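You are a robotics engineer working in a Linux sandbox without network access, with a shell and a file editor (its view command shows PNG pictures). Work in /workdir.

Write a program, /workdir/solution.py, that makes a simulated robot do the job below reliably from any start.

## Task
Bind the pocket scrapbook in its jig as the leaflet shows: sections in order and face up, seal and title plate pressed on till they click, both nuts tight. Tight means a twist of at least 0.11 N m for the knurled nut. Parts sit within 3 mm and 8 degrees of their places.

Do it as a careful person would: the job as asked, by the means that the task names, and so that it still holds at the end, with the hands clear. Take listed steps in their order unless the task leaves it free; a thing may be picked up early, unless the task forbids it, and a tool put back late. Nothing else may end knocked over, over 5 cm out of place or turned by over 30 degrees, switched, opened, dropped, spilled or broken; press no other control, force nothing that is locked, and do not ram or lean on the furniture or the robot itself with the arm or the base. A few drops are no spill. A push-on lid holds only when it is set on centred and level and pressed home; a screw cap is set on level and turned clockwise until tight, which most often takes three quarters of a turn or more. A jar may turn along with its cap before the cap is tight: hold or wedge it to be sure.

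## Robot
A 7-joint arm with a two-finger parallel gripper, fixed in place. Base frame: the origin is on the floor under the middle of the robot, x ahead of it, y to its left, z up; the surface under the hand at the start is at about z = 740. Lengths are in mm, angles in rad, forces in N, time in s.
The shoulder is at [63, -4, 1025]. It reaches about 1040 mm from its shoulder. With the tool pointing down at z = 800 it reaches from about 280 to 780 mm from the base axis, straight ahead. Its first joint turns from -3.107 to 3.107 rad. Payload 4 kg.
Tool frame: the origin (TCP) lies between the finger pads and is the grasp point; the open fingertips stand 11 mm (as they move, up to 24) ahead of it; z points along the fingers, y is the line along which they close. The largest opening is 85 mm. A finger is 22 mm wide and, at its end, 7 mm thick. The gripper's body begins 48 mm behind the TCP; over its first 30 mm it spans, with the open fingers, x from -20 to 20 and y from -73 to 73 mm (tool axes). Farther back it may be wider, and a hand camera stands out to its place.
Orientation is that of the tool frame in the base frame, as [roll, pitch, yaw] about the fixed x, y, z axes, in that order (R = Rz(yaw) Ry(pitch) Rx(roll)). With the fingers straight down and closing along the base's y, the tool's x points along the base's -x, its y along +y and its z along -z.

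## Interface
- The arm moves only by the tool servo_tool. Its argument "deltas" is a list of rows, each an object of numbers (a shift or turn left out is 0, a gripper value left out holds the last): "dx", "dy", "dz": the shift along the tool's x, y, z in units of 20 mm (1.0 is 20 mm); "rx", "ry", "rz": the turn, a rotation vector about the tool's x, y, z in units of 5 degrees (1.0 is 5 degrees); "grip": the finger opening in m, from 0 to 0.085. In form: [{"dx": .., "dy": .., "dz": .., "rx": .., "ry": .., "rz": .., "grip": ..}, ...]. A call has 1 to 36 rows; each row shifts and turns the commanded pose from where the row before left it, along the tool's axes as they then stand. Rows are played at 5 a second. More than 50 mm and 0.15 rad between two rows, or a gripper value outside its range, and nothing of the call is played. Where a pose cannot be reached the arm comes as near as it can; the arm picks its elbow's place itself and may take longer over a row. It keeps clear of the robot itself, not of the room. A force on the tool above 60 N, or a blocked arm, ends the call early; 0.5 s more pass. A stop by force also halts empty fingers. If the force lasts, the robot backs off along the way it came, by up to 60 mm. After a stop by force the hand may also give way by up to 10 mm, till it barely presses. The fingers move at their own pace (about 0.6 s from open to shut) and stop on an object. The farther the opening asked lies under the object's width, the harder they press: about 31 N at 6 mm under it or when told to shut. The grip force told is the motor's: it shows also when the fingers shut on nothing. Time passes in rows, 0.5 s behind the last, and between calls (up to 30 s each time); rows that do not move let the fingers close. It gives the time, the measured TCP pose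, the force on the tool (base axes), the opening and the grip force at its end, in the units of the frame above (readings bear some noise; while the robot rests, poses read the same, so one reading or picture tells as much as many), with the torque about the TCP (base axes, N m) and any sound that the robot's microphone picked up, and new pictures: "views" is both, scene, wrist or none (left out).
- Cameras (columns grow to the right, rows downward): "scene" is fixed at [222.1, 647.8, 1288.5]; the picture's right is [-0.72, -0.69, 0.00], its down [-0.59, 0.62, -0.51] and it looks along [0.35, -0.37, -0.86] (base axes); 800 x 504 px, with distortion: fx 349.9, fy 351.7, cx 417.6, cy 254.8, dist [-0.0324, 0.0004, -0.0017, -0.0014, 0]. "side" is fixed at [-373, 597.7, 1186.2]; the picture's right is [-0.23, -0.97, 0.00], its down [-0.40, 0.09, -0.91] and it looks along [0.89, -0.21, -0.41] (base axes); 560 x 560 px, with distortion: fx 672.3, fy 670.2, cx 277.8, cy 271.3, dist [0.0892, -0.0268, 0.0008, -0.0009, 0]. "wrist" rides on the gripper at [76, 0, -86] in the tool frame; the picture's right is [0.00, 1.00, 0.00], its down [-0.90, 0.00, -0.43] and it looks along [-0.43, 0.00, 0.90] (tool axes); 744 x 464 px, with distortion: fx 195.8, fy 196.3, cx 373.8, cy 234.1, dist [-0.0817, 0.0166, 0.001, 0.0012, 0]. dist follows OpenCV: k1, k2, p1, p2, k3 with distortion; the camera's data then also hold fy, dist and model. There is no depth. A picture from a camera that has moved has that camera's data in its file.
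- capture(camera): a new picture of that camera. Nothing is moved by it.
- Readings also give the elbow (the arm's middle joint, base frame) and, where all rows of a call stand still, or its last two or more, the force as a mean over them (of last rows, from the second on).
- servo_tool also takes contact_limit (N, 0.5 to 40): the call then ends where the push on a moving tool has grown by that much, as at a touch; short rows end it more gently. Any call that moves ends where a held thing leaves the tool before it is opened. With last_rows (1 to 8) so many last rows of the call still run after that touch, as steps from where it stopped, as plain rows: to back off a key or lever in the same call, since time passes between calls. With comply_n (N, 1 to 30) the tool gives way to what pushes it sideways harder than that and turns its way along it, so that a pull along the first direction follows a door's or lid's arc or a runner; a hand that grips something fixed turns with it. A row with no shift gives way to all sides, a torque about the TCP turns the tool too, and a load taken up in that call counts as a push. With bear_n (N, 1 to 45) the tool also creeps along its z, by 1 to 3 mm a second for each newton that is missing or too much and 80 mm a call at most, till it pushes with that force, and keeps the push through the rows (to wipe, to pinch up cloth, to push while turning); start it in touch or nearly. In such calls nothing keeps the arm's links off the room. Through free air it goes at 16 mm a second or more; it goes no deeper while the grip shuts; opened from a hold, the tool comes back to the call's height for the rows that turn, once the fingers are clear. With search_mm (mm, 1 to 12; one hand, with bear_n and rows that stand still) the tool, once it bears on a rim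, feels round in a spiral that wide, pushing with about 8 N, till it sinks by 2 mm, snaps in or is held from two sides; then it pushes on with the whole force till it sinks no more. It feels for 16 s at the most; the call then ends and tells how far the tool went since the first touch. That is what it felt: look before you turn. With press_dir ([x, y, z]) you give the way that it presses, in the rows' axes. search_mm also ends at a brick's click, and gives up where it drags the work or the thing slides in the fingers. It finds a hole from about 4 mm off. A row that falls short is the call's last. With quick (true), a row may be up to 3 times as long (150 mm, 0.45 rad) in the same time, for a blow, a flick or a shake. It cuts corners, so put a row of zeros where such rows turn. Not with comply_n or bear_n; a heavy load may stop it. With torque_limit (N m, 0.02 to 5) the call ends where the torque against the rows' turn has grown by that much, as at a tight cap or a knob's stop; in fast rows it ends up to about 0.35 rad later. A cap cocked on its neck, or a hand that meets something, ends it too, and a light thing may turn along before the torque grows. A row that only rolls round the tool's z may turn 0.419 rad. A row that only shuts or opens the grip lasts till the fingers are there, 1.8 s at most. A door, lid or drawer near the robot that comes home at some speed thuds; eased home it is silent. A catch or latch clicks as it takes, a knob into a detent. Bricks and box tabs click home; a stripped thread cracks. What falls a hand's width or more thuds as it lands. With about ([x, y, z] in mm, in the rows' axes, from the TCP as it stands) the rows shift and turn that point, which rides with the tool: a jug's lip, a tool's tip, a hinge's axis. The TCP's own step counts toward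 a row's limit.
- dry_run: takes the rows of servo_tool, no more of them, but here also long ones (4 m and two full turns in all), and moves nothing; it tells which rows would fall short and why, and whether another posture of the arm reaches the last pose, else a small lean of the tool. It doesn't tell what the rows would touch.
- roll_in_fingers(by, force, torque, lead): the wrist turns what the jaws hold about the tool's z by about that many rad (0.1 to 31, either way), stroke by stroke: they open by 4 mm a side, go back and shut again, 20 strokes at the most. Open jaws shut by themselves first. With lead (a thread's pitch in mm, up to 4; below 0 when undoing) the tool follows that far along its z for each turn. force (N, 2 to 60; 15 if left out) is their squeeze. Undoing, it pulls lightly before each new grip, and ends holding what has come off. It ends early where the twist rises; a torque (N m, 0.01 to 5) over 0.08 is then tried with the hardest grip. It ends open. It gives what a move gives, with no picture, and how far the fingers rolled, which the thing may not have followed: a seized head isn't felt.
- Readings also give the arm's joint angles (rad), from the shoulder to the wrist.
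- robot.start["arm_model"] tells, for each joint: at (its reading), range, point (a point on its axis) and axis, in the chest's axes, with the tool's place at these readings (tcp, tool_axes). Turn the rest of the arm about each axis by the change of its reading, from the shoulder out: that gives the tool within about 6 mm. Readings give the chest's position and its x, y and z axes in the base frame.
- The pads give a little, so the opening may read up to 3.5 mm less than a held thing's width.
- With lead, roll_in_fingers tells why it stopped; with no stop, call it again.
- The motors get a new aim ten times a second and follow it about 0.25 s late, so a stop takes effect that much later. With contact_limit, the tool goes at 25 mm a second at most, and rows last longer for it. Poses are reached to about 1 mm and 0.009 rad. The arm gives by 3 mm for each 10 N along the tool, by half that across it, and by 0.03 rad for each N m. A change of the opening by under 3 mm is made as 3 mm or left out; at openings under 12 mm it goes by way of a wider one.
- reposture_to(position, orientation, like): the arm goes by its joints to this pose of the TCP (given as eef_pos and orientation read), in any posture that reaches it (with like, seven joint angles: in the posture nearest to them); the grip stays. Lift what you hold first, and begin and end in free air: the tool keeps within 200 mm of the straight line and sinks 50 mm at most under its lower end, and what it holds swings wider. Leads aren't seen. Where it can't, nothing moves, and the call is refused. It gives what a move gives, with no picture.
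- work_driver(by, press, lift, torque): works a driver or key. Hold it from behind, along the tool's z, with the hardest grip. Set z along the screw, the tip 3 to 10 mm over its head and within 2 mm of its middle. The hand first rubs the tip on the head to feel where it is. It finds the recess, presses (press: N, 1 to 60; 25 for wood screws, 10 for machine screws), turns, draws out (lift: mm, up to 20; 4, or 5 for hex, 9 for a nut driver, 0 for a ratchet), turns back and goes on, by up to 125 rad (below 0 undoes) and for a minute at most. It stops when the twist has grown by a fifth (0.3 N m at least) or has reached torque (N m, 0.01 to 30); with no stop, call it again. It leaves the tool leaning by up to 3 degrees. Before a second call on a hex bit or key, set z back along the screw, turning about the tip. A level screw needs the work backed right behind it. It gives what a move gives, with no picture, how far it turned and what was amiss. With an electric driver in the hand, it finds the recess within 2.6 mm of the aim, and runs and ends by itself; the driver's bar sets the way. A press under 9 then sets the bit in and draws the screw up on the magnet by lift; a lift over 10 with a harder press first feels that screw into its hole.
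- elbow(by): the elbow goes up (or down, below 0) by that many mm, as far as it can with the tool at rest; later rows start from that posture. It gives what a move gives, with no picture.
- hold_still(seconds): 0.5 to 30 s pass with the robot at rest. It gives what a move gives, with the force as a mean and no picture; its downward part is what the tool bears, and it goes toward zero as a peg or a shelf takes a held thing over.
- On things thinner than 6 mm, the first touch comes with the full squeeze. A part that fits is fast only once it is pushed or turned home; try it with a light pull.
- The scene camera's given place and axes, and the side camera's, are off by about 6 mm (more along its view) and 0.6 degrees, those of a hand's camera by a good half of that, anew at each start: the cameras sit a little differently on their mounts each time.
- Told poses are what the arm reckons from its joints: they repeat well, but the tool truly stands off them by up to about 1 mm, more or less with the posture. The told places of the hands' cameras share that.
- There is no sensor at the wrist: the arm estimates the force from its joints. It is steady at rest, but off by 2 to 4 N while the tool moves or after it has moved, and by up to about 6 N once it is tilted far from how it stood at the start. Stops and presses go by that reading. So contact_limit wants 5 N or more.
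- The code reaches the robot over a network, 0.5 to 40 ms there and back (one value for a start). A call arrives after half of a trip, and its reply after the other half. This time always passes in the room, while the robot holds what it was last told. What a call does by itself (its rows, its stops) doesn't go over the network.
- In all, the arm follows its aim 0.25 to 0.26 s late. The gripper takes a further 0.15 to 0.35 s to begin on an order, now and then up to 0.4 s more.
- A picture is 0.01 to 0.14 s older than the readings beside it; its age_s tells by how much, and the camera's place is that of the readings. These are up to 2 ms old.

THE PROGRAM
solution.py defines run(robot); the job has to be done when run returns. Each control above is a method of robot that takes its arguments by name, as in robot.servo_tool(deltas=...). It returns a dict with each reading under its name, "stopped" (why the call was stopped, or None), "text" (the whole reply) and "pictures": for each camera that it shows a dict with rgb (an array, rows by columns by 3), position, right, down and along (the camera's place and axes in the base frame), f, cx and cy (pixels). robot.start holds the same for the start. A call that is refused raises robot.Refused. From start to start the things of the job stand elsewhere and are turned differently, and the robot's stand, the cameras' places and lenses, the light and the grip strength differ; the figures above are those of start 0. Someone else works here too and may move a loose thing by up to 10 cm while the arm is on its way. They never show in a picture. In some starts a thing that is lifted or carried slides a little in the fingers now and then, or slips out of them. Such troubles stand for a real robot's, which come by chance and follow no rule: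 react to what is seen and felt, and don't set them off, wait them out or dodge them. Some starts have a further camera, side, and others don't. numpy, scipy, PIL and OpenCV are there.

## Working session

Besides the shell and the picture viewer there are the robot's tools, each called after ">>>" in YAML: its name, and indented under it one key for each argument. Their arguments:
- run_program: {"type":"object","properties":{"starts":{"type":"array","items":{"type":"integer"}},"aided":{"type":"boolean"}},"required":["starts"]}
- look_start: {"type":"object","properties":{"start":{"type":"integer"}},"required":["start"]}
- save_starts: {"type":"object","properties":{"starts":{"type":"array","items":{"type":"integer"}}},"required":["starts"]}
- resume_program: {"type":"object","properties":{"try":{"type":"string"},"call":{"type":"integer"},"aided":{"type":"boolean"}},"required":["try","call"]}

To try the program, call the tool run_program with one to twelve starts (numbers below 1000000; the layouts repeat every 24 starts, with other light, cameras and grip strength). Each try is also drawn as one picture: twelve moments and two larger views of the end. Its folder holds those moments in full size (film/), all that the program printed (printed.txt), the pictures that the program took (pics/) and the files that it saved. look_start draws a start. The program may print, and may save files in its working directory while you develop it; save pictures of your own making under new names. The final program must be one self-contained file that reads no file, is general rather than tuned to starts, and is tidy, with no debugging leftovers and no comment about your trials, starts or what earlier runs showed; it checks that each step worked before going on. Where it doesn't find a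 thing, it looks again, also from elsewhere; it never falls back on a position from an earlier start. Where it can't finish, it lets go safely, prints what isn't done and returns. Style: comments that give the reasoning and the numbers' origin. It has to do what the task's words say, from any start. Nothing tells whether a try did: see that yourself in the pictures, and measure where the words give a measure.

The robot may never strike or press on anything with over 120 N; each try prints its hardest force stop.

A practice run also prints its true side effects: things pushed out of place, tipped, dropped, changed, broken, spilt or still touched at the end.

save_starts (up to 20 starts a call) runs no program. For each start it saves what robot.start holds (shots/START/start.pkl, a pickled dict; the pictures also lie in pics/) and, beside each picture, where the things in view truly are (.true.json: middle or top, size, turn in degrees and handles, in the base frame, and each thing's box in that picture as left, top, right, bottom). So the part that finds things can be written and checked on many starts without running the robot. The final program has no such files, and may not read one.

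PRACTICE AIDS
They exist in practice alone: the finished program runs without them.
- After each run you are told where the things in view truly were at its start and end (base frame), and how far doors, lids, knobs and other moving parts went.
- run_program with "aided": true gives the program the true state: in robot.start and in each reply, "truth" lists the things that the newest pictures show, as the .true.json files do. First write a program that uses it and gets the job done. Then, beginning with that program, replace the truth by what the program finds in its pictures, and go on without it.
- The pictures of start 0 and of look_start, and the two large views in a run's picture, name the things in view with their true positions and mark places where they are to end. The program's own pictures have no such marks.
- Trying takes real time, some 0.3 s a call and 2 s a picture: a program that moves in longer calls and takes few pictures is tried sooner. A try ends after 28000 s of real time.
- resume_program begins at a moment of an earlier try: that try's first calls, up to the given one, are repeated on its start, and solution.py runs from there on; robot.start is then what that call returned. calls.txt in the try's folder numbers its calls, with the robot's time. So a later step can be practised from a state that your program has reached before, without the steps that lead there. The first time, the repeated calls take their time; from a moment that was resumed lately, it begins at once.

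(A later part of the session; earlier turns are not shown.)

```bash
cd /workdir && cat src/20_arm.py src/30_parts.py
```

```text
# ---------------------------------------------------------------- the arm

ROW_MM, ROW_RAD = 20.0, math.radians(5)  # servo_tool's units
MOST_ROWS = 36
SHOULDER = np.array([60.0, 0.0, 1025.0])
WRIST_TO_TCP = 309.5  # from the arm's model, as is the 735 mm of upper arm and forearm together
CAMERA_ON_HAND = np.array([76.0, 0.0, -86.0])
REACH = 720.0  # shoulder to wrist, with the elbow still a little bent
MOST_WRIST_ROLL = math.radians(150)  # the last joint ends at 175 degrees
TOUCH = 6.0  # N; the force reading errs by up to 4 N while the arm moves


class Setback(Exception):
    """A step went wrong in a way that another try may mend."""


class Missing(Setback):
    """A part is nowhere to be seen."""


def downward(angle):
    """Tool axes with the fingers straight down and the camera's side (tool x) at this angle."""
    return np.c_[heading(angle), np.cross(-UP, heading(angle)), -UP]


def stance(pose):
    """A tool pose's roll against the direction away from the shoulder, and its lean in its own axes."""
    axis = np.cross(-UP, pose.R[:, 2])
    lean = unit(axis) * math.atan2(np.linalg.norm(axis), -pose.R[2, 2])
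    upright = turn(-lean) @ pose.R
    return wrap(bearing(upright[:, 0]) - bearing(pose.p - SHOULDER)), lean @ upright


def in_reach(tool):
    wrist = tool((0, 0, -WRIST_TO_TCP))
    return (np.linalg.norm(wrist - SHOULDER) <= REACH and level_gap(wrist, SHOULDER) > 230
            and abs(stance(tool)[0]) < MOST_WRIST_ROLL - 0.3 * tool.tilt)


def drawn_in(tool):
    """The same pose, shifted level toward the shoulder as far as it takes to reach it."""
    wrist = tool((0, 0, -WRIST_TO_TCP)) - SHOULDER
    excess = math.hypot(*wrist[:2]) - math.sqrt((REACH + 5) ** 2 - wrist[2] ** 2)
    return tool.shifted(-max(excess, 0.0) * unit(at_height(wrist, 0)))


def between(a, b, step):
    """Poses along the straight line from a to b. The hand rolls the way round that the last joint allows."""
    (roll_a, lean_a), (roll_b, lean_b) = stance(a), stance(b)
    first = roll_a + bearing(a.p - SHOULDER)
    roll = roll_b - roll_a + wrap(bearing(b.p - SHOULDER) - bearing(a.p - SHOULDER))
    swing = abs(roll) + np.linalg.norm(lean_b - lean_a)
    count = max(1, math.ceil(max(np.linalg.norm(b.p - a.p) / step, swing / 0.13)))  # a row turns 0.15 rad at most
    return [Pose(a.p + s * (b.p - a.p), downward(first + s * roll) @ turn(lean_a + s * (lean_b - lean_a)))
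            for s in np.arange(1, count + 1) / count]


class Arm:
    """The controls in terms of poses. aim is the commanded pose, from which the next rows count."""

    def __init__(self, robot):
        self.robot = robot
        self.mount = np.zeros(6)
        self.clicked = False
        self.read(robot.start)
        self.aim = self.pose

    def read(self, reply):
        self.reply = reply
        self.pose = Pose(reply["eef_pos"], Rotation.from_euler("xyz", reply["orientation"]).as_matrix())
        self.opening, self.stopped = reply["opening"], reply.get("stopped") or ""
        self.strained = "out of reach" in reply.get("text", "")
        sounds = "".join(line for line in reply.get("text", "").splitlines() if line.startswith("heard"))
        self.clicked |= "snap" in sounds or "click" in sounds

    def rows(self, poses):
        rows = []
        for before, after in zip([self.aim] + poses, poses):
            step = np.r_[before.local(after.p) / ROW_MM, turn_vector(before.R.T @ after.R) / ROW_RAD]
            rows.append(dict(zip(("dx", "dy", "dz", "rx", "ry", "rz"), map(float, step))))
        return rows

    def play(self, poses, grip=None, **options):
        """Runs one row a pose. True if it ended at a touch that it was told to feel for."""
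        far = not options and max(np.linalg.norm(pose.p - self.aim.p) for pose in poses) > 60
        count = 6 if far and max(pose.tilt for pose in poses) > 0.15 else MOST_ROWS
        for first in range(0, len(poses), count):
            if far:
                self.raise_elbow()
            part = poses[first:first + count]
            rows = self.rows(part)
            if grip is not None:
                rows[0]["grip"] = float(np.clip(grip, 0, 85)) / 1000
            self.read(self.robot.servo_tool(deltas=rows, **options))
            self.aim = self.commanded([self.aim] + part, options)
            if self.stopped and options and "left the tool" not in self.stopped:
                return True
            if self.stopped or (self.strained and not alike(self.pose, part[-1], 5, 0.05)):
                raise Setback(self.stopped or "the arm can't get there")
        return False

    def swivel(self):
        """The angle by which the elbow stands aside from its highest place."""
        axis = unit(self.pose((0, 0, -WRIST_TO_TCP)) - SHOULDER)
        aside, elbow = unit(np.cross(UP, axis)), self.reply["elbow"] - SHOULDER
        return math.atan2(elbow @ aside, elbow @ np.cross(axis, aside))

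    def raise_elbow(self):
        """The elbow drifts aside when the hand leans at long reach, and then the wrist's joints run out."""
        for _ in range(4):
            if abs(self.swivel()) > 0.35:  # what MOST_WRIST_ROLL leaves to spare
                self.read(self.robot.elbow(by=100))

    def straighten(self):
        """Goes into the plain posture, high over the table with the elbow up and the wrist unrolled."""
        away = bearing(self.pose.p - SHOULDER)
        place = SHOULDER + min(level_gap(self.pose.p, SHOULDER), 500) * heading(away) - 40 * UP
        with contextlib.suppress(self.robot.Refused):
            self.read(self.robot.reposture_to(position=place.tolist(), orientation=[math.pi, 0.0, away],
                                              like=[away, 0.3, 0.0, 1.5, 0.0, 1.3, 0.0]))
            self.aim = self.pose

    def commanded(self, poses, options):
        """Where the robot counts on from after a call along these poses."""
        if "row's line" in self.stopped:
            path = [pose for a, b in zip(poses, poses[1:]) for pose in between(a, b, 0.2)]
            return min(path, key=lambda pose: np.linalg.norm(pose.p - self.pose.p))
        last = poses[-1]
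        if self.stopped or "bear_n" in options or np.linalg.norm(last.p - self.pose.p) > 5:
            return self.pose
        # The readings scatter about the commanded pose; leaning toward them keeps small errors from adding up.
        return last.nudged(0.4 * np.r_[self.pose.p - last.p, turn_vector(self.pose.R @ last.R.T)])

    def move(self, *goals, step=35.0, **options):
        """Goes through the goals, step mm a row, and rests for a row so that a picture shows the last pose."""
        poses = [self.aim]
        for goal in goals:
            poses += map(drawn_in, between(poses[-1], goal, step))
        return self.play(poses[1:] + poses[-1:], **options)

    def feel(self, goal, step=3.0):
        """Goes slowly toward the goal; True if something was met on the way."""
        return self.move(goal, step=step, contact_limit=TOUCH)

    def rise(self, by, step=20.0):
        self.move(self.aim.shifted(by * UP), step=step)

    def settle(self, goal, within=0.4):
        """The joints stick and come to rest up to 1 mm off, elsewhere after each new approach of 3 mm or more."""
        for _ in range(6):
            self.move(goal.shifted(3 * UP), goal)
            twist = abs(turn_vector(self.pose.R @ goal.R.T)[2])
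            if level_gap(self.pose.p, goal.p) + 20 * twist < within:
                break

    def grip(self, opening):
        self.play([self.aim], grip=opening)

    def bear(self, force, **options):
        self.play([self.aim] * 4, bear_n=force, **options)

    def wipe(self, way, force):
        """Slides the fingertips this way over what they touch, pressing down on it."""
        self.play(between(self.aim, self.aim.shifted(way), 4.0), bear_n=force, press_dir=list(-self.aim.R[2]))

    def roll(self, **options):
        self.read(self.robot.roll_in_fingers(**options))
        self.aim = self.pose

    def look(self):
        picture = self.robot.capture(camera="wrist")["pictures"]["wrist"]
        return View(picture, self.mount, self.pose, self.opening)


# ---------------------------------------------------------------- the parts
# Sizes are measured on the kit. Each part's frame lies in the middle of its top face: x runs across the book,
# away from the spine, and y along the spine, toward the book's head.

TABLE, RACK_FLOOR, TRAY, RAILS, JIG_TOP = 740.0, 743.0, 746.0, 751.0, 758.0
POSTS = np.array([(-19.0, 35.0, 0.0), (-19.0, -35.0, 0.0)])
POST_HEIGHT = 63.0  # over the back cover's underside; the last 4 mm are a cone
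BRACKET_HEIGHT = 4.8

JIG_PLATE = rectangle((50, 75), z=-0.8, piece=15)  # its rounded edge shows a little under the top
BRACKET = ((28.6, 54.7), (14.7, 54.7), (14.7, 62.7), (36.6, 62.7), (36.6, 36.7), (28.6, 36.7))
JIG_BRACKETS = joined(polygon([(sx * x, sy * y) for x, y in BRACKET], z=BRACKET_HEIGHT, sign=1)
                      for sx in (-1, 1) for sy in (-1, 1))

# Spreads for a fit (x, y, z in mm; roll, pitch, yaw in rad).
LYING = (4, 4, 4, 0.03, 0.03, 0.1)  # from one picture, which tells little of a tilt
ASKEW = (4, 4, 8, 0.12, 0.12, 0.1)
FLAT = (2, 2, 0.3, 0.002, 0.002, 0.1)  # on a surface of known height
JUST_GRIPPED = (1, 1, 0.5, 0.015, 0.015, 0.03)
UNMOVED = (0.4, 0.4, 0.3, 0.003, 0.003, 0.005)
NEARBY = (3, 2, 1.5)  # pixels; a search so short doesn't stray onto the edges of things beneath


def jig_shape(eye):
    return JIG_BRACKETS.silhouette(eye, BRACKET_HEIGHT) + JIG_PLATE.upper_rim(eye)


def posts_shape(eye, low, high):
    return joined(rod(eye, post, low, high, 2.4, piece=5) for post in POSTS)


def holes(x):
    return joined(circle((x, y, 0), 2.9, 4, weight=1.5) for y in POSTS[:, 1])


def either_way(*values):
    return (0, *(sign * value for value in values for sign in (1, -1)))


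def best(fits):
    return max(fits, key=lambda fit: fit.quality)


def hole_contrast(view, pose, x, y):
    """A hole's colour against the face round it, as a logarithm."""
    hole, face = (view.colours(pose, circle((x, y, 0), radius, 2)) for radius in (1.0, 5.3))
    return np.log(hole.mean(0) / np.median(face, 0))


class Part:
    """A kind of loose part: how it is seen and how it is held."""

    name = ""
    half, thick = (0.0, 0.0), 0.0
    place = (0.0, 0.0)  # in the book's frame
    flat = None  # its outline from above
    step = 1.3  # mm a pixel when a picture is searched for it; about what the hand camera gives from 250 mm
    yaws = half_turn(3)  # 1.5 degrees off moves a board's corner by one such pixel
    flips = (0.0,)  # turns that the flat outline doesn't tell apart but the full shape does
    twins = (0.0,)  # turns that no picture tells apart
    spins = (0.0,)  # turns that make no difference to the part at all
    least = 0.5  # the quality from which a fit is believed
    upset = ()  # what it looks like when it has fallen the wrong way up
    tipping_rolls = (0.2, 0.4, 0.6, 0.9)  # rad; a fit finds its way from half the step between them
    rests = ((RAILS, 2.0), (RACK_FLOOR, 1.5), (TABLE, 2.0))  # usual heights, and from how near each is taken as true
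    sides = (math.pi / 2, -math.pi / 2)  # where the hand camera may point, in the part's frame
    grip_at = (0.0, 0.0)
    width = 0.0  # between the jaws
    slack = 7.0  # between each open jaw and the part
    tips = -4.5  # the fingertips' height over the part's underside, where there is room for that
    stands = 0.0  # what stands up from its top face
    shifts = (0.0,)  # of the grip along the jaws
    rolls = (0.0,)  # degrees by which the jaws may stand askew to the part's sides
    most_level_roll = 4.0  # for a part that lies level; one finger then stands 4 mm lower on a board than the other
    most_pitch, most_roll = 6.0, 2.0  # degrees that the hand may lean when it sets the part in the book
    most_shift = 12.0  # the gripper's links are 40 mm wide, and have to go between the posts

    @property
    def small(self):
        """One picture tells neither the distance nor the tilt of a small part."""
        return max(self.half) < 20

    def shape(self, eye):
        return self.flat.upper_rim(eye)

    def shapes(self):
        return [self.shape]

    def tint(self, view):
        return view

    def likeness(self, view, pose):
        """From 0 to 1: whether the colours at this pose are the part's. Edges alone fit many things."""
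        return 1.0

    def fit(self, views, guess, sigma, reaches=(5, 3, 2, 1.5)):
        tinted = [self.tint(view) for view in views]
        fit = max((Fit(tinted, shape, guess, sigma, reaches) for shape in self.shapes()), key=lambda fit: fit.support)
        outlined = fit.support * min(1.0, fit.shown / 0.8)
        fit.quality = outlined * max(self.likeness(view, fit.pose) for view in views)
        fit.edges_alone = outlined - 0.2
        return fit

    def match(self, views, guess):
        return best(self.fit(views, guess.spun(flip), FLAT if self.small else LYING) for flip in self.flips)

    def hinged(self, pose):
        """Poses that keep one edge where pose has it, and swing the opposite one up or down."""
        for axis, angles in ((0, self.tipping_rolls), (1, (0.15, 0.3, 0.45))):
            for way, angle in itertools.product((-1, 1), either_way(*angles)[1:]):
                hinge = Pose(way * self.half[axis] * heading(axis * math.pi / 2))
                yield pose @ hinge @ Pose(0 * UP, turn(angle * heading((1 - axis) * math.pi / 2))) @ hinge.inverse()

    def aslant(self, views, pose):
        """The best fit of a part that leans on something, from a level pose that has caught some of its edges."""
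        return best(self.fit(views, guess.spun(flip), ASKEW) for guess in self.hinged(pose) for flip in self.flips)

    def distinct(self, fits, eye):
        """The best fit in each direction from the eye, best first."""
        kept = []
        for fit in sorted(fits, key=lambda fit: -fit.quality):
            if all(level_gap(fit.pose.along_sight(eye, k.pose.p[2]).p, k.pose.p) > min(self.half) for k in kept):
                kept.append(fit)
        return kept

    def sightings(self, view, centre, half, rests, known, fallen):
        """Fits of this part in a square of the picture. rests are heights it may lie on, known are earlier poses."""
        fits = [self.fit([view], pose, FLAT if self.small else LYING) for pose in known]
        for fit in fits:  # glare or shade may hide the colours by which it was known before
            fit.quality = max(fit.quality, fit.edges_alone)
        for rest in rests:
            plan = Plan(self.tint(view), at_height(centre, rest + self.thick), half, self.step)
            guesses = plan.matches(self.flat, self.yaws, 0.3, min(self.half))
            fits += [self.match([view], guess) for guess in guesses]
        if fallen and not self.small:
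            doubtful = [fit for fit in self.distinct(fits, view.camera.p) if fit.quality < 0.75]
            nearest = sorted(doubtful, key=lambda fit: level_gap(fit.pose.p, centre) / 300 - fit.quality)
            fits += [self.aslant([view], fit.pose) for fit in nearest[:4]]
        return [fit for fit in fits if fit.quality > self.least + 0.25 * fit.pose.tilt]  # a free tilt fits more things

    def nearest(self, pose, other):
        """Of the poses that look the same as pose, the one turned most like other."""
        return min((pose.spun(turned) for turned in self.twins), key=lambda p: abs(wrap(p.yaw - other.yaw)))

    def centred(self, view, pose):
        return pose

    def resting(self, pose):
        """The height of its top, if it lies about flat on one of its usual rests."""
        flat = pose.tilt < (0.1 if self.small else 0.04)
        tops = [rest + self.thick for rest, within in self.rests if flat and abs(pose.p[2] - self.thick - rest) < within]
        return tops[0] if tops else None

    def locate(self, views, guess):
        """The full pose from two pictures, the first from about straight above."""
        tilts = [0.12 if reach > 20 else 0.03 for reach in self.half[::-1]]  # a short side shows no tilt
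        sigma, eye = (4, 4, 4, *tilts, 0.1), views[0].camera.p
        if self.small:
            above = self.centred(views[0], self.fit(views[:1], guess, FLAT).pose)
            heights = np.arange(max(above.p[2] - 14, TABLE + self.thick), above.p[2] + 15)
            z = max(heights, key=lambda z: self.fit(views[1:], above.along_sight(eye, z), UNMOVED, (1.5,)).quality)
            fit = self.fit(views, above.along_sight(eye, z), sigma, (2, 1.5))
            z = self.resting(fit.pose) or max(fit.pose.p[2], TABLE + self.thick)
            fit.pose = Pose.level(above.along_sight(eye, z).p, fit.pose.yaw)
            return fit
        guesses = [guess.along_sight(eye, guess.p[2] + rise) for rise in (-3, 0, 3)]
        fit = best([self.fit(views, guess, sigma, (7, 5, 3, 2, 1.5))] + [self.fit(views, g, sigma, NEARBY) for g in guesses])
        if fit.quality < 0.6:
            fit = best([fit, self.aslant(views, guess)])
        if self.resting(fit.pose):
            flat = fit.pose.along_sight(eye, self.resting(fit.pose))
            fit = self.fit(views, Pose.level(flat.p, flat.yaw), FLAT, NEARBY)
        return fit

    def firmest(self, views, pose, shifts, sigma):
        return max((self.fit(views, pose @ shift, sigma, NEARBY) for shift in shifts), key=lambda fit: fit.support)

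    def in_jaws(self, view, pose, side):
        """The fit of a part that was held at pose, but may have slid in the jaws or turned between them."""
        along, across = heading(side), heading(side + math.pi / 2)
        shifts = [Pose(mm * UP) for mm in (0, -3, -6, 3)]
        if self.small:
            return self.firmest([view], pose, shifts, (0.3, 0.3, 1.5, 0.005, 0.005, 0.02))
        shifts += [Pose(mm * along) for mm in (-4, 4)] + [Pose(0 * UP, turn(a * across)) for a in (-0.14, -0.07, 0.07, 0.14)]
        return self.firmest([view], pose, shifts, np.r_[1 + 2 * np.abs(along[:2]), 1, 0.05 - 0.035 * np.abs(along[:2]), 0.03])

    def on_book(self, views, seat):
        """The fit of a board at its seat or stuck above it; if it isn't there, that of the board beneath."""
        rises = (0, -self.thick, *range(4, round(JIG_TOP + POST_HEIGHT - seat.p[2]) + 6, 4))
        return self.firmest(views, seat, [Pose(rise * UP) for rise in rises], (1, 1, 1.5, 0.04, 0.06, 0.02))

    def corners(self):
        x, y = self.half
        return box_corners((-x, x), (-y, y), (0, -self.thick))

    def underside(self, inset=0.0):
        xs, ys = (np.linspace(inset - reach, reach - inset, math.ceil(reach / 2) + 1) for reach in self.half)
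        return box_corners(xs, ys, (-self.thick,))


class Section(Part):
    half, thick, width = (27.0, 53.0), 4.4, 54.0
    flat = rectangle(half)
    flips = (0.0, math.pi)
    shifts = either_way(12, 24, 35, 45)
    rolls = either_way(2, 4, 8, 13, 19)

    def __init__(self, name):
        self.name = name

    def shape(self, eye):
        return self.flat.upper_rim(eye) + holes(POSTS[0, 0])

    def likeness(self, view, pose):
        """A busy print can pass for holes, so the margin between the holes must also be plain."""
        rgb, seen, _ = view.plan(pose @ Pose((POSTS[0, 0], 0, 0)), (5, 26), 1.0)
        grey = np.log(np.maximum(rgb.mean(-1), 0) + 40)
        busy = np.abs(cv2.GaussianBlur(grey, (0, 0), 0.8) - cv2.GaussianBlur(grey, (0, 0), 3))
        pierced = max(np.abs(hole_contrast(view, pose, x, y)).max() for x, y, _ in POSTS)
        return ramp(busy[seen].mean() if seen.any() else 0.05, 0.2, 0.0) * ramp(pierced, -0.15, 0.25)


class FrontCover(Section):
    half, thick, width = (28.0, 54.0), 3.0, 56.0
    flat = rectangle(half)


class BackCover(Part):
    """It is taken by both posts: they stand clear of whatever the cover lies on or against."""

    name = "back cover"
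    half, thick = (28.0, 54.0), 3.0
    paper = rectangle((24, 50), sign=-1)  # pale, inside a dark border
    border = rectangle((27.9, 53.8), sign=1, weight=0.5)
    flat = paper + border
    flips = (0.0, math.pi)
    sides = (0.0, math.pi)
    grip_at, width, slack, tips = (POSTS[0, 0], 0.0), 74.8, 5.1, 28.0
    stands = POST_HEIGHT - thick
    rolls = either_way(2)
    most_pitch = 30.0  # the posts keep the fingers well clear of the jig

    def board(self, eye):
        return self.paper + self.border.silhouette(eye, self.thick)

    def shape(self, eye):
        return self.board(eye) + posts_shape(eye, 2, 55)

    def likeness(self, view, pose):
        border, paper = (view.colours(pose, rectangle(half)).mean(-1) for half in ((26, 52), (20, 46)))
        return ramp(np.percentile(border, 70) / np.median(paper), 0.8, 0.6)

    def match(self, views, guess):
        # A tilt swings the posts far out of place, so the board alone gives it first.
        guess = Fit(views, self.board, guess, ASKEW, (7, 5, 3, 2)).pose
        return best(self.fit(views, guess.spun(flip), LYING, (8, 5, 3, 2, 1.5)) for flip in self.flips)


class Strip(Part):
    name, place = "brass strip", (POSTS[0, 0], 0.0)
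    half, thick, width, slack, tips = (8.0, 51.0), 3.0, 16.0, 4.5, -3.0
    flat = rectangle(half) + holes(0)
    twins = spins = (0.0, math.pi)
    tipping_rolls = ()
    shifts = either_way(12, 24, 40)
    rolls = either_way(4, 8, 12, 20, 30)
    most_level_roll, most_pitch, most_roll = 12.0, 10.0, 4.0  # it is narrow, so both fingers still reach it

    def shape(self, eye):
        return rectangle(self.half).upper_rim(eye) + holes(0)

    def likeness(self, view, pose):
        face = view.colours(pose, rectangle((4, 27)))
        brassy = ramp(np.percentile(face[:, 2] / face[:, 0], 30), 1.2, 0.6)
        return brassy * ramp(max(hole_contrast(view, pose, 0, y).mean() for y in POSTS[:, 1]), 0.0, -0.5)


class Emblem(Part):
    """What is pressed into a frame on the front cover. The jaws close along the spine, clear of the posts."""

    step = 0.9
    rests = ((RAILS, 6.0), (RACK_FLOOR, 1.5), (TABLE, 2.0))  # their stands are as high as the rails
    sides = (0.0, math.pi)
    slack = 5.0
    tips = 0.5  # the fingers land on the frame, which stands 1.5 mm proud, when the emblem has just entered it
    most_pitch = 0.0


class Plate(Emblem):
    name, place = "title plate", (9.5, 24.0)
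    half, thick, width = (15.0, 9.0), 5.0, 18.0
    label = rectangle((12.8, 6.9), sign=-1, piece=4, trim=1)
    flat = label
    yaws = half_turn(6)
    twins = (0.0, math.pi)

    def shape(self, eye):
        return self.label + rectangle(self.half, piece=5, weight=0.3).upper_rim(eye)

    def shapes(self):
        """In full glare the label and the rim burn out into one white patch."""
        return [self.shape, lambda eye: rectangle(self.half, piece=4, trim=1, sign=-1)]

    def centred(self, view, pose):
        """Glare on the rim passes for an end of the label, so the ends of the lettering decide."""
        grey = np.log(np.maximum(view.plan(pose, (18, 5), 0.25)[0].mean(-1), 0) + 10)
        across, along = np.abs(np.arange(-5, 5.1, 0.25)), np.abs(np.arange(-13, 13.1, 0.25))
        ink = np.abs(grey[across > 3.7].mean(0) - grey[across <= 2].mean(0))
        scores = np.correlate(np.minimum(ink, np.median(ink[32:-32])), np.select([along > 11.1, along > 8], [-1.6, 1.0]))
        return pose @ Pose(((scores.argmax() - len(scores) // 2) * 0.25 - 0.3, 0, 0))  # it stands 0.3 mm to the right

    def likeness(self, view, pose):
        """A white label with dark lettering, in a brass rim that has much less blue in it."""
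        paper, rim = (view.colours(pose, rectangle(half)) for half in ((11, 5), (14.2, 8.2)))
        lettering = view.colours(pose, line((-9, 0, 0), (9, 0, 0), UP, piece=4))
        whiter = np.median(paper[:, 2] / paper[:, 0]) - np.percentile(rim[:, 2] / rim[:, 0], 70)
        burnt_out = ramp(np.percentile(rim[:, 1], 60), 220, 250)
        return max(ramp(whiter, 0.0, 0.1), burnt_out) * ramp(lettering.mean() / np.median(paper.mean(-1)), 1.05, 0.9)


class Seal(Emblem):
    name, place = "seal", (9.5, -24.0)
    half, thick, width = (14.0, 14.0), 7.0, 28.0
    # The wax's radius every 10 degrees, with the bee upright. Its lobes tell how the seal is turned.
    radii = (13.3, 13.2, 13.1, 12.9, 12.8, 12.7, 12.8, 12.7, 12.6, 12.6, 12.6, 12.8, 13.0, 13.2, 13.2, 12.8, 12.3, 12.0,
             12.0, 12.8, 13.5, 13.6, 12.9, 12.6, 12.7, 12.8, 12.9, 12.9, 12.9, 12.9, 12.5, 12.2, 11.9, 12.1, 12.5, 12.9)
    # From afar, blur takes half a millimetre off it.
    wax = polygon([(r - 0.5) * heading(k * math.pi / 18) for k, r in enumerate(radii)], z=-1.5, trim=0, sign=1)
    flat = circle((0, 0, 0), 12.2)
    yaws = (0.0,)
    least = 0.42  # little else is so red

    def shape(self, eye):
        return self.wax.silhouette(eye, 1.0)

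    def match(self, views, guess):
        return best(self.fit(views, guess.spun(angle), FLAT, NEARBY) for angle in 2 * half_turn(15))

    def nearest(self, pose, other):
        """From afar the lobes are too faint to correct the turn that was known."""
        return Pose(pose.p, other.R)

    def locate(self, views, guess):
        fit = super().locate(views, self.match(views[:1], guess).pose)
        fit.pose = self.nearest(fit.pose, guess)
        return fit

    def close_up(self, view, guess):
        """Its pose from a picture that is taken 60 mm over it and shows the lobes, to about 2 degrees."""
        angles, reaches = 2 * half_turn(1), np.arange(9.5, 15, 0.05)
        ways, pose = np.array([heading(angle) for angle in angles]), guess
        for _ in range(4):
            colours = view.sample(view.project(pose(ways[:, None] * reaches[:, None] - 1.5 * UP)))[0] + 2
            share = cv2.GaussianBlur(np.clip(colours[..., 1] / colours[..., 0], 0.35, 0.8), (0, 0), sigmaX=4, sigmaY=1)
            found = reaches[np.gradient(share, axis=1).argmax(1)]
            pose = pose @ Pose(2 * found @ ways / len(ways))
        lobes = np.interp(angles, angles[::5], self.radii - np.mean(self.radii), period=2 * math.pi)
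        misfits = [np.minimum(np.abs(np.roll(lobes, k) + np.median(found) - found), 0.5).mean() for k in range(len(angles))]
        # A turn far from the guess has to fit clearly better.
        return pose.spun(angles[np.argmin(misfits + 0.03 * (np.abs(wrap(angles)) > 0.3))])

    def likeness(self, view, pose):
        red, green, _ = view.colours(pose, circle((0, 0, 0), 9, 4)).T
        return ramp(np.percentile((red - green) / (red + 30), 20), 0.15, 0.35)

    def tint(self, view):
        """Red shows dark and all else pale. Brass in shade is nearly as red as the wax, but has less blue in it."""
        share = (view.rgb @ (0, 1.5, -0.5) + 2) / (view.rgb[..., 0] + 2)
        return view.recoloured(np.repeat(20 + 600 * np.clip(share[..., None] - 0.3, 0, 0.3), 3, -1))


class Nut(Part):
    name = "nut"
    half, thick, width = (8.0, 8.0), 10.5, 16.0
    bore = circle((0, 0, 0), 2.6, 4, sign=1, weight=1.5)
    flat = circle((0, 0, 0), 8) + bore
    step = 0.9
    yaws = (0.0,)
    sides = spins = np.radians(np.arange(0, 360, 15))
    tips = 1.5
    most_pitch = 0.0

    def shape(self, eye):
        return circle((0, 0, 0), 8, 10).upper_rim(eye) + self.bore

    def likeness(self, view, pose):
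        """A smooth face round a dark bore, and another colour beyond it on most sides."""
        face, beyond = (np.log(view.colours(pose, circle((0, 0, 0), radius, 4))) for radius in (5.3, 10.5))
        rough = np.abs(face - (np.roll(face, 1, 0) + np.roll(face, -1, 0)) / 2).mean()  # a gleam changes smoothly
        apart = np.percentile(np.abs(beyond - np.median(face, 0)).max(-1), 30)
        return ramp(hole_contrast(view, pose, 0, 0).mean(), -0.1, -0.4) * ramp(rough, 0.14, 0.07) * ramp(apart, 0, 0.15)


class TippedNut(Part):
    """A nut that has fallen on its side; x runs along its bore."""

    name = "tipped nut"
    half, thick, width = (5.25, 8.0), 15.4, 16.0
    flat = rectangle(half, piece=4, trim=1)
    step = 0.9
    yaws = half_turn(10)
    twins = spins = sides = (0.0, math.pi)
    tips = 2.0

    def shape(self, eye):
        middle, bore = -self.thick / 2 * UP, heading(0) * self.half[0]
        sight = unit((eye - middle) * (0, 1, 1))
        across = np.cross(heading(0), sight)
        outlines = [line(middle + 8 * out - 0.8 * bore, middle + 8 * out + 0.8 * bore, out, 4) for out in (across, -across)]
        for end in (bore, -bore):  # of the end that faces the eye, the lower half makes the outline
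            rim = [middle + end + 8 * (math.cos(a) * across + math.sin(a) * sight * np.sign((end - eye) @ end))
                   for a in np.linspace(0.4, math.pi - 0.4, 4)]
            outlines += [line(a, b, unit(end)) for a, b in zip(rim, rim[1:])]
        return joined(outlines)

    def likeness(self, view, pose):
        """Brass has much less blue in it than the wood or the table round it."""
        side, beyond = (view.colours(pose, rectangle(half, z=z, trim=0)) for half, z in (((3, 5), -2), ((11, 13), -8)))
        blue, round_about = np.percentile(side[:, 2] / side[:, 0], 40), np.percentile(beyond[:, 2] / beyond[:, 0], 25)
        return ramp(blue / round_about, 0.95, 0.7) * ramp(np.median(side[:, 1] / side[:, 0]), 0.4, 0.55)


BACK, STRIP, PLATE, SEAL, NUT, TIPPED_NUT = BackCover(), Strip(), Plate(), Seal(), Nut(), TippedNut()
NUT.upset = (TIPPED_NUT,)
# In the leaflet's order.
BOARDS = [Section(name + " section") for name in (
    "road map", "marbled", "ledger", "bus ticket", "postage", "music", "blue patterned", "moth", "dictionary",
    "shell")] + [FrontCover("front cover")]
```

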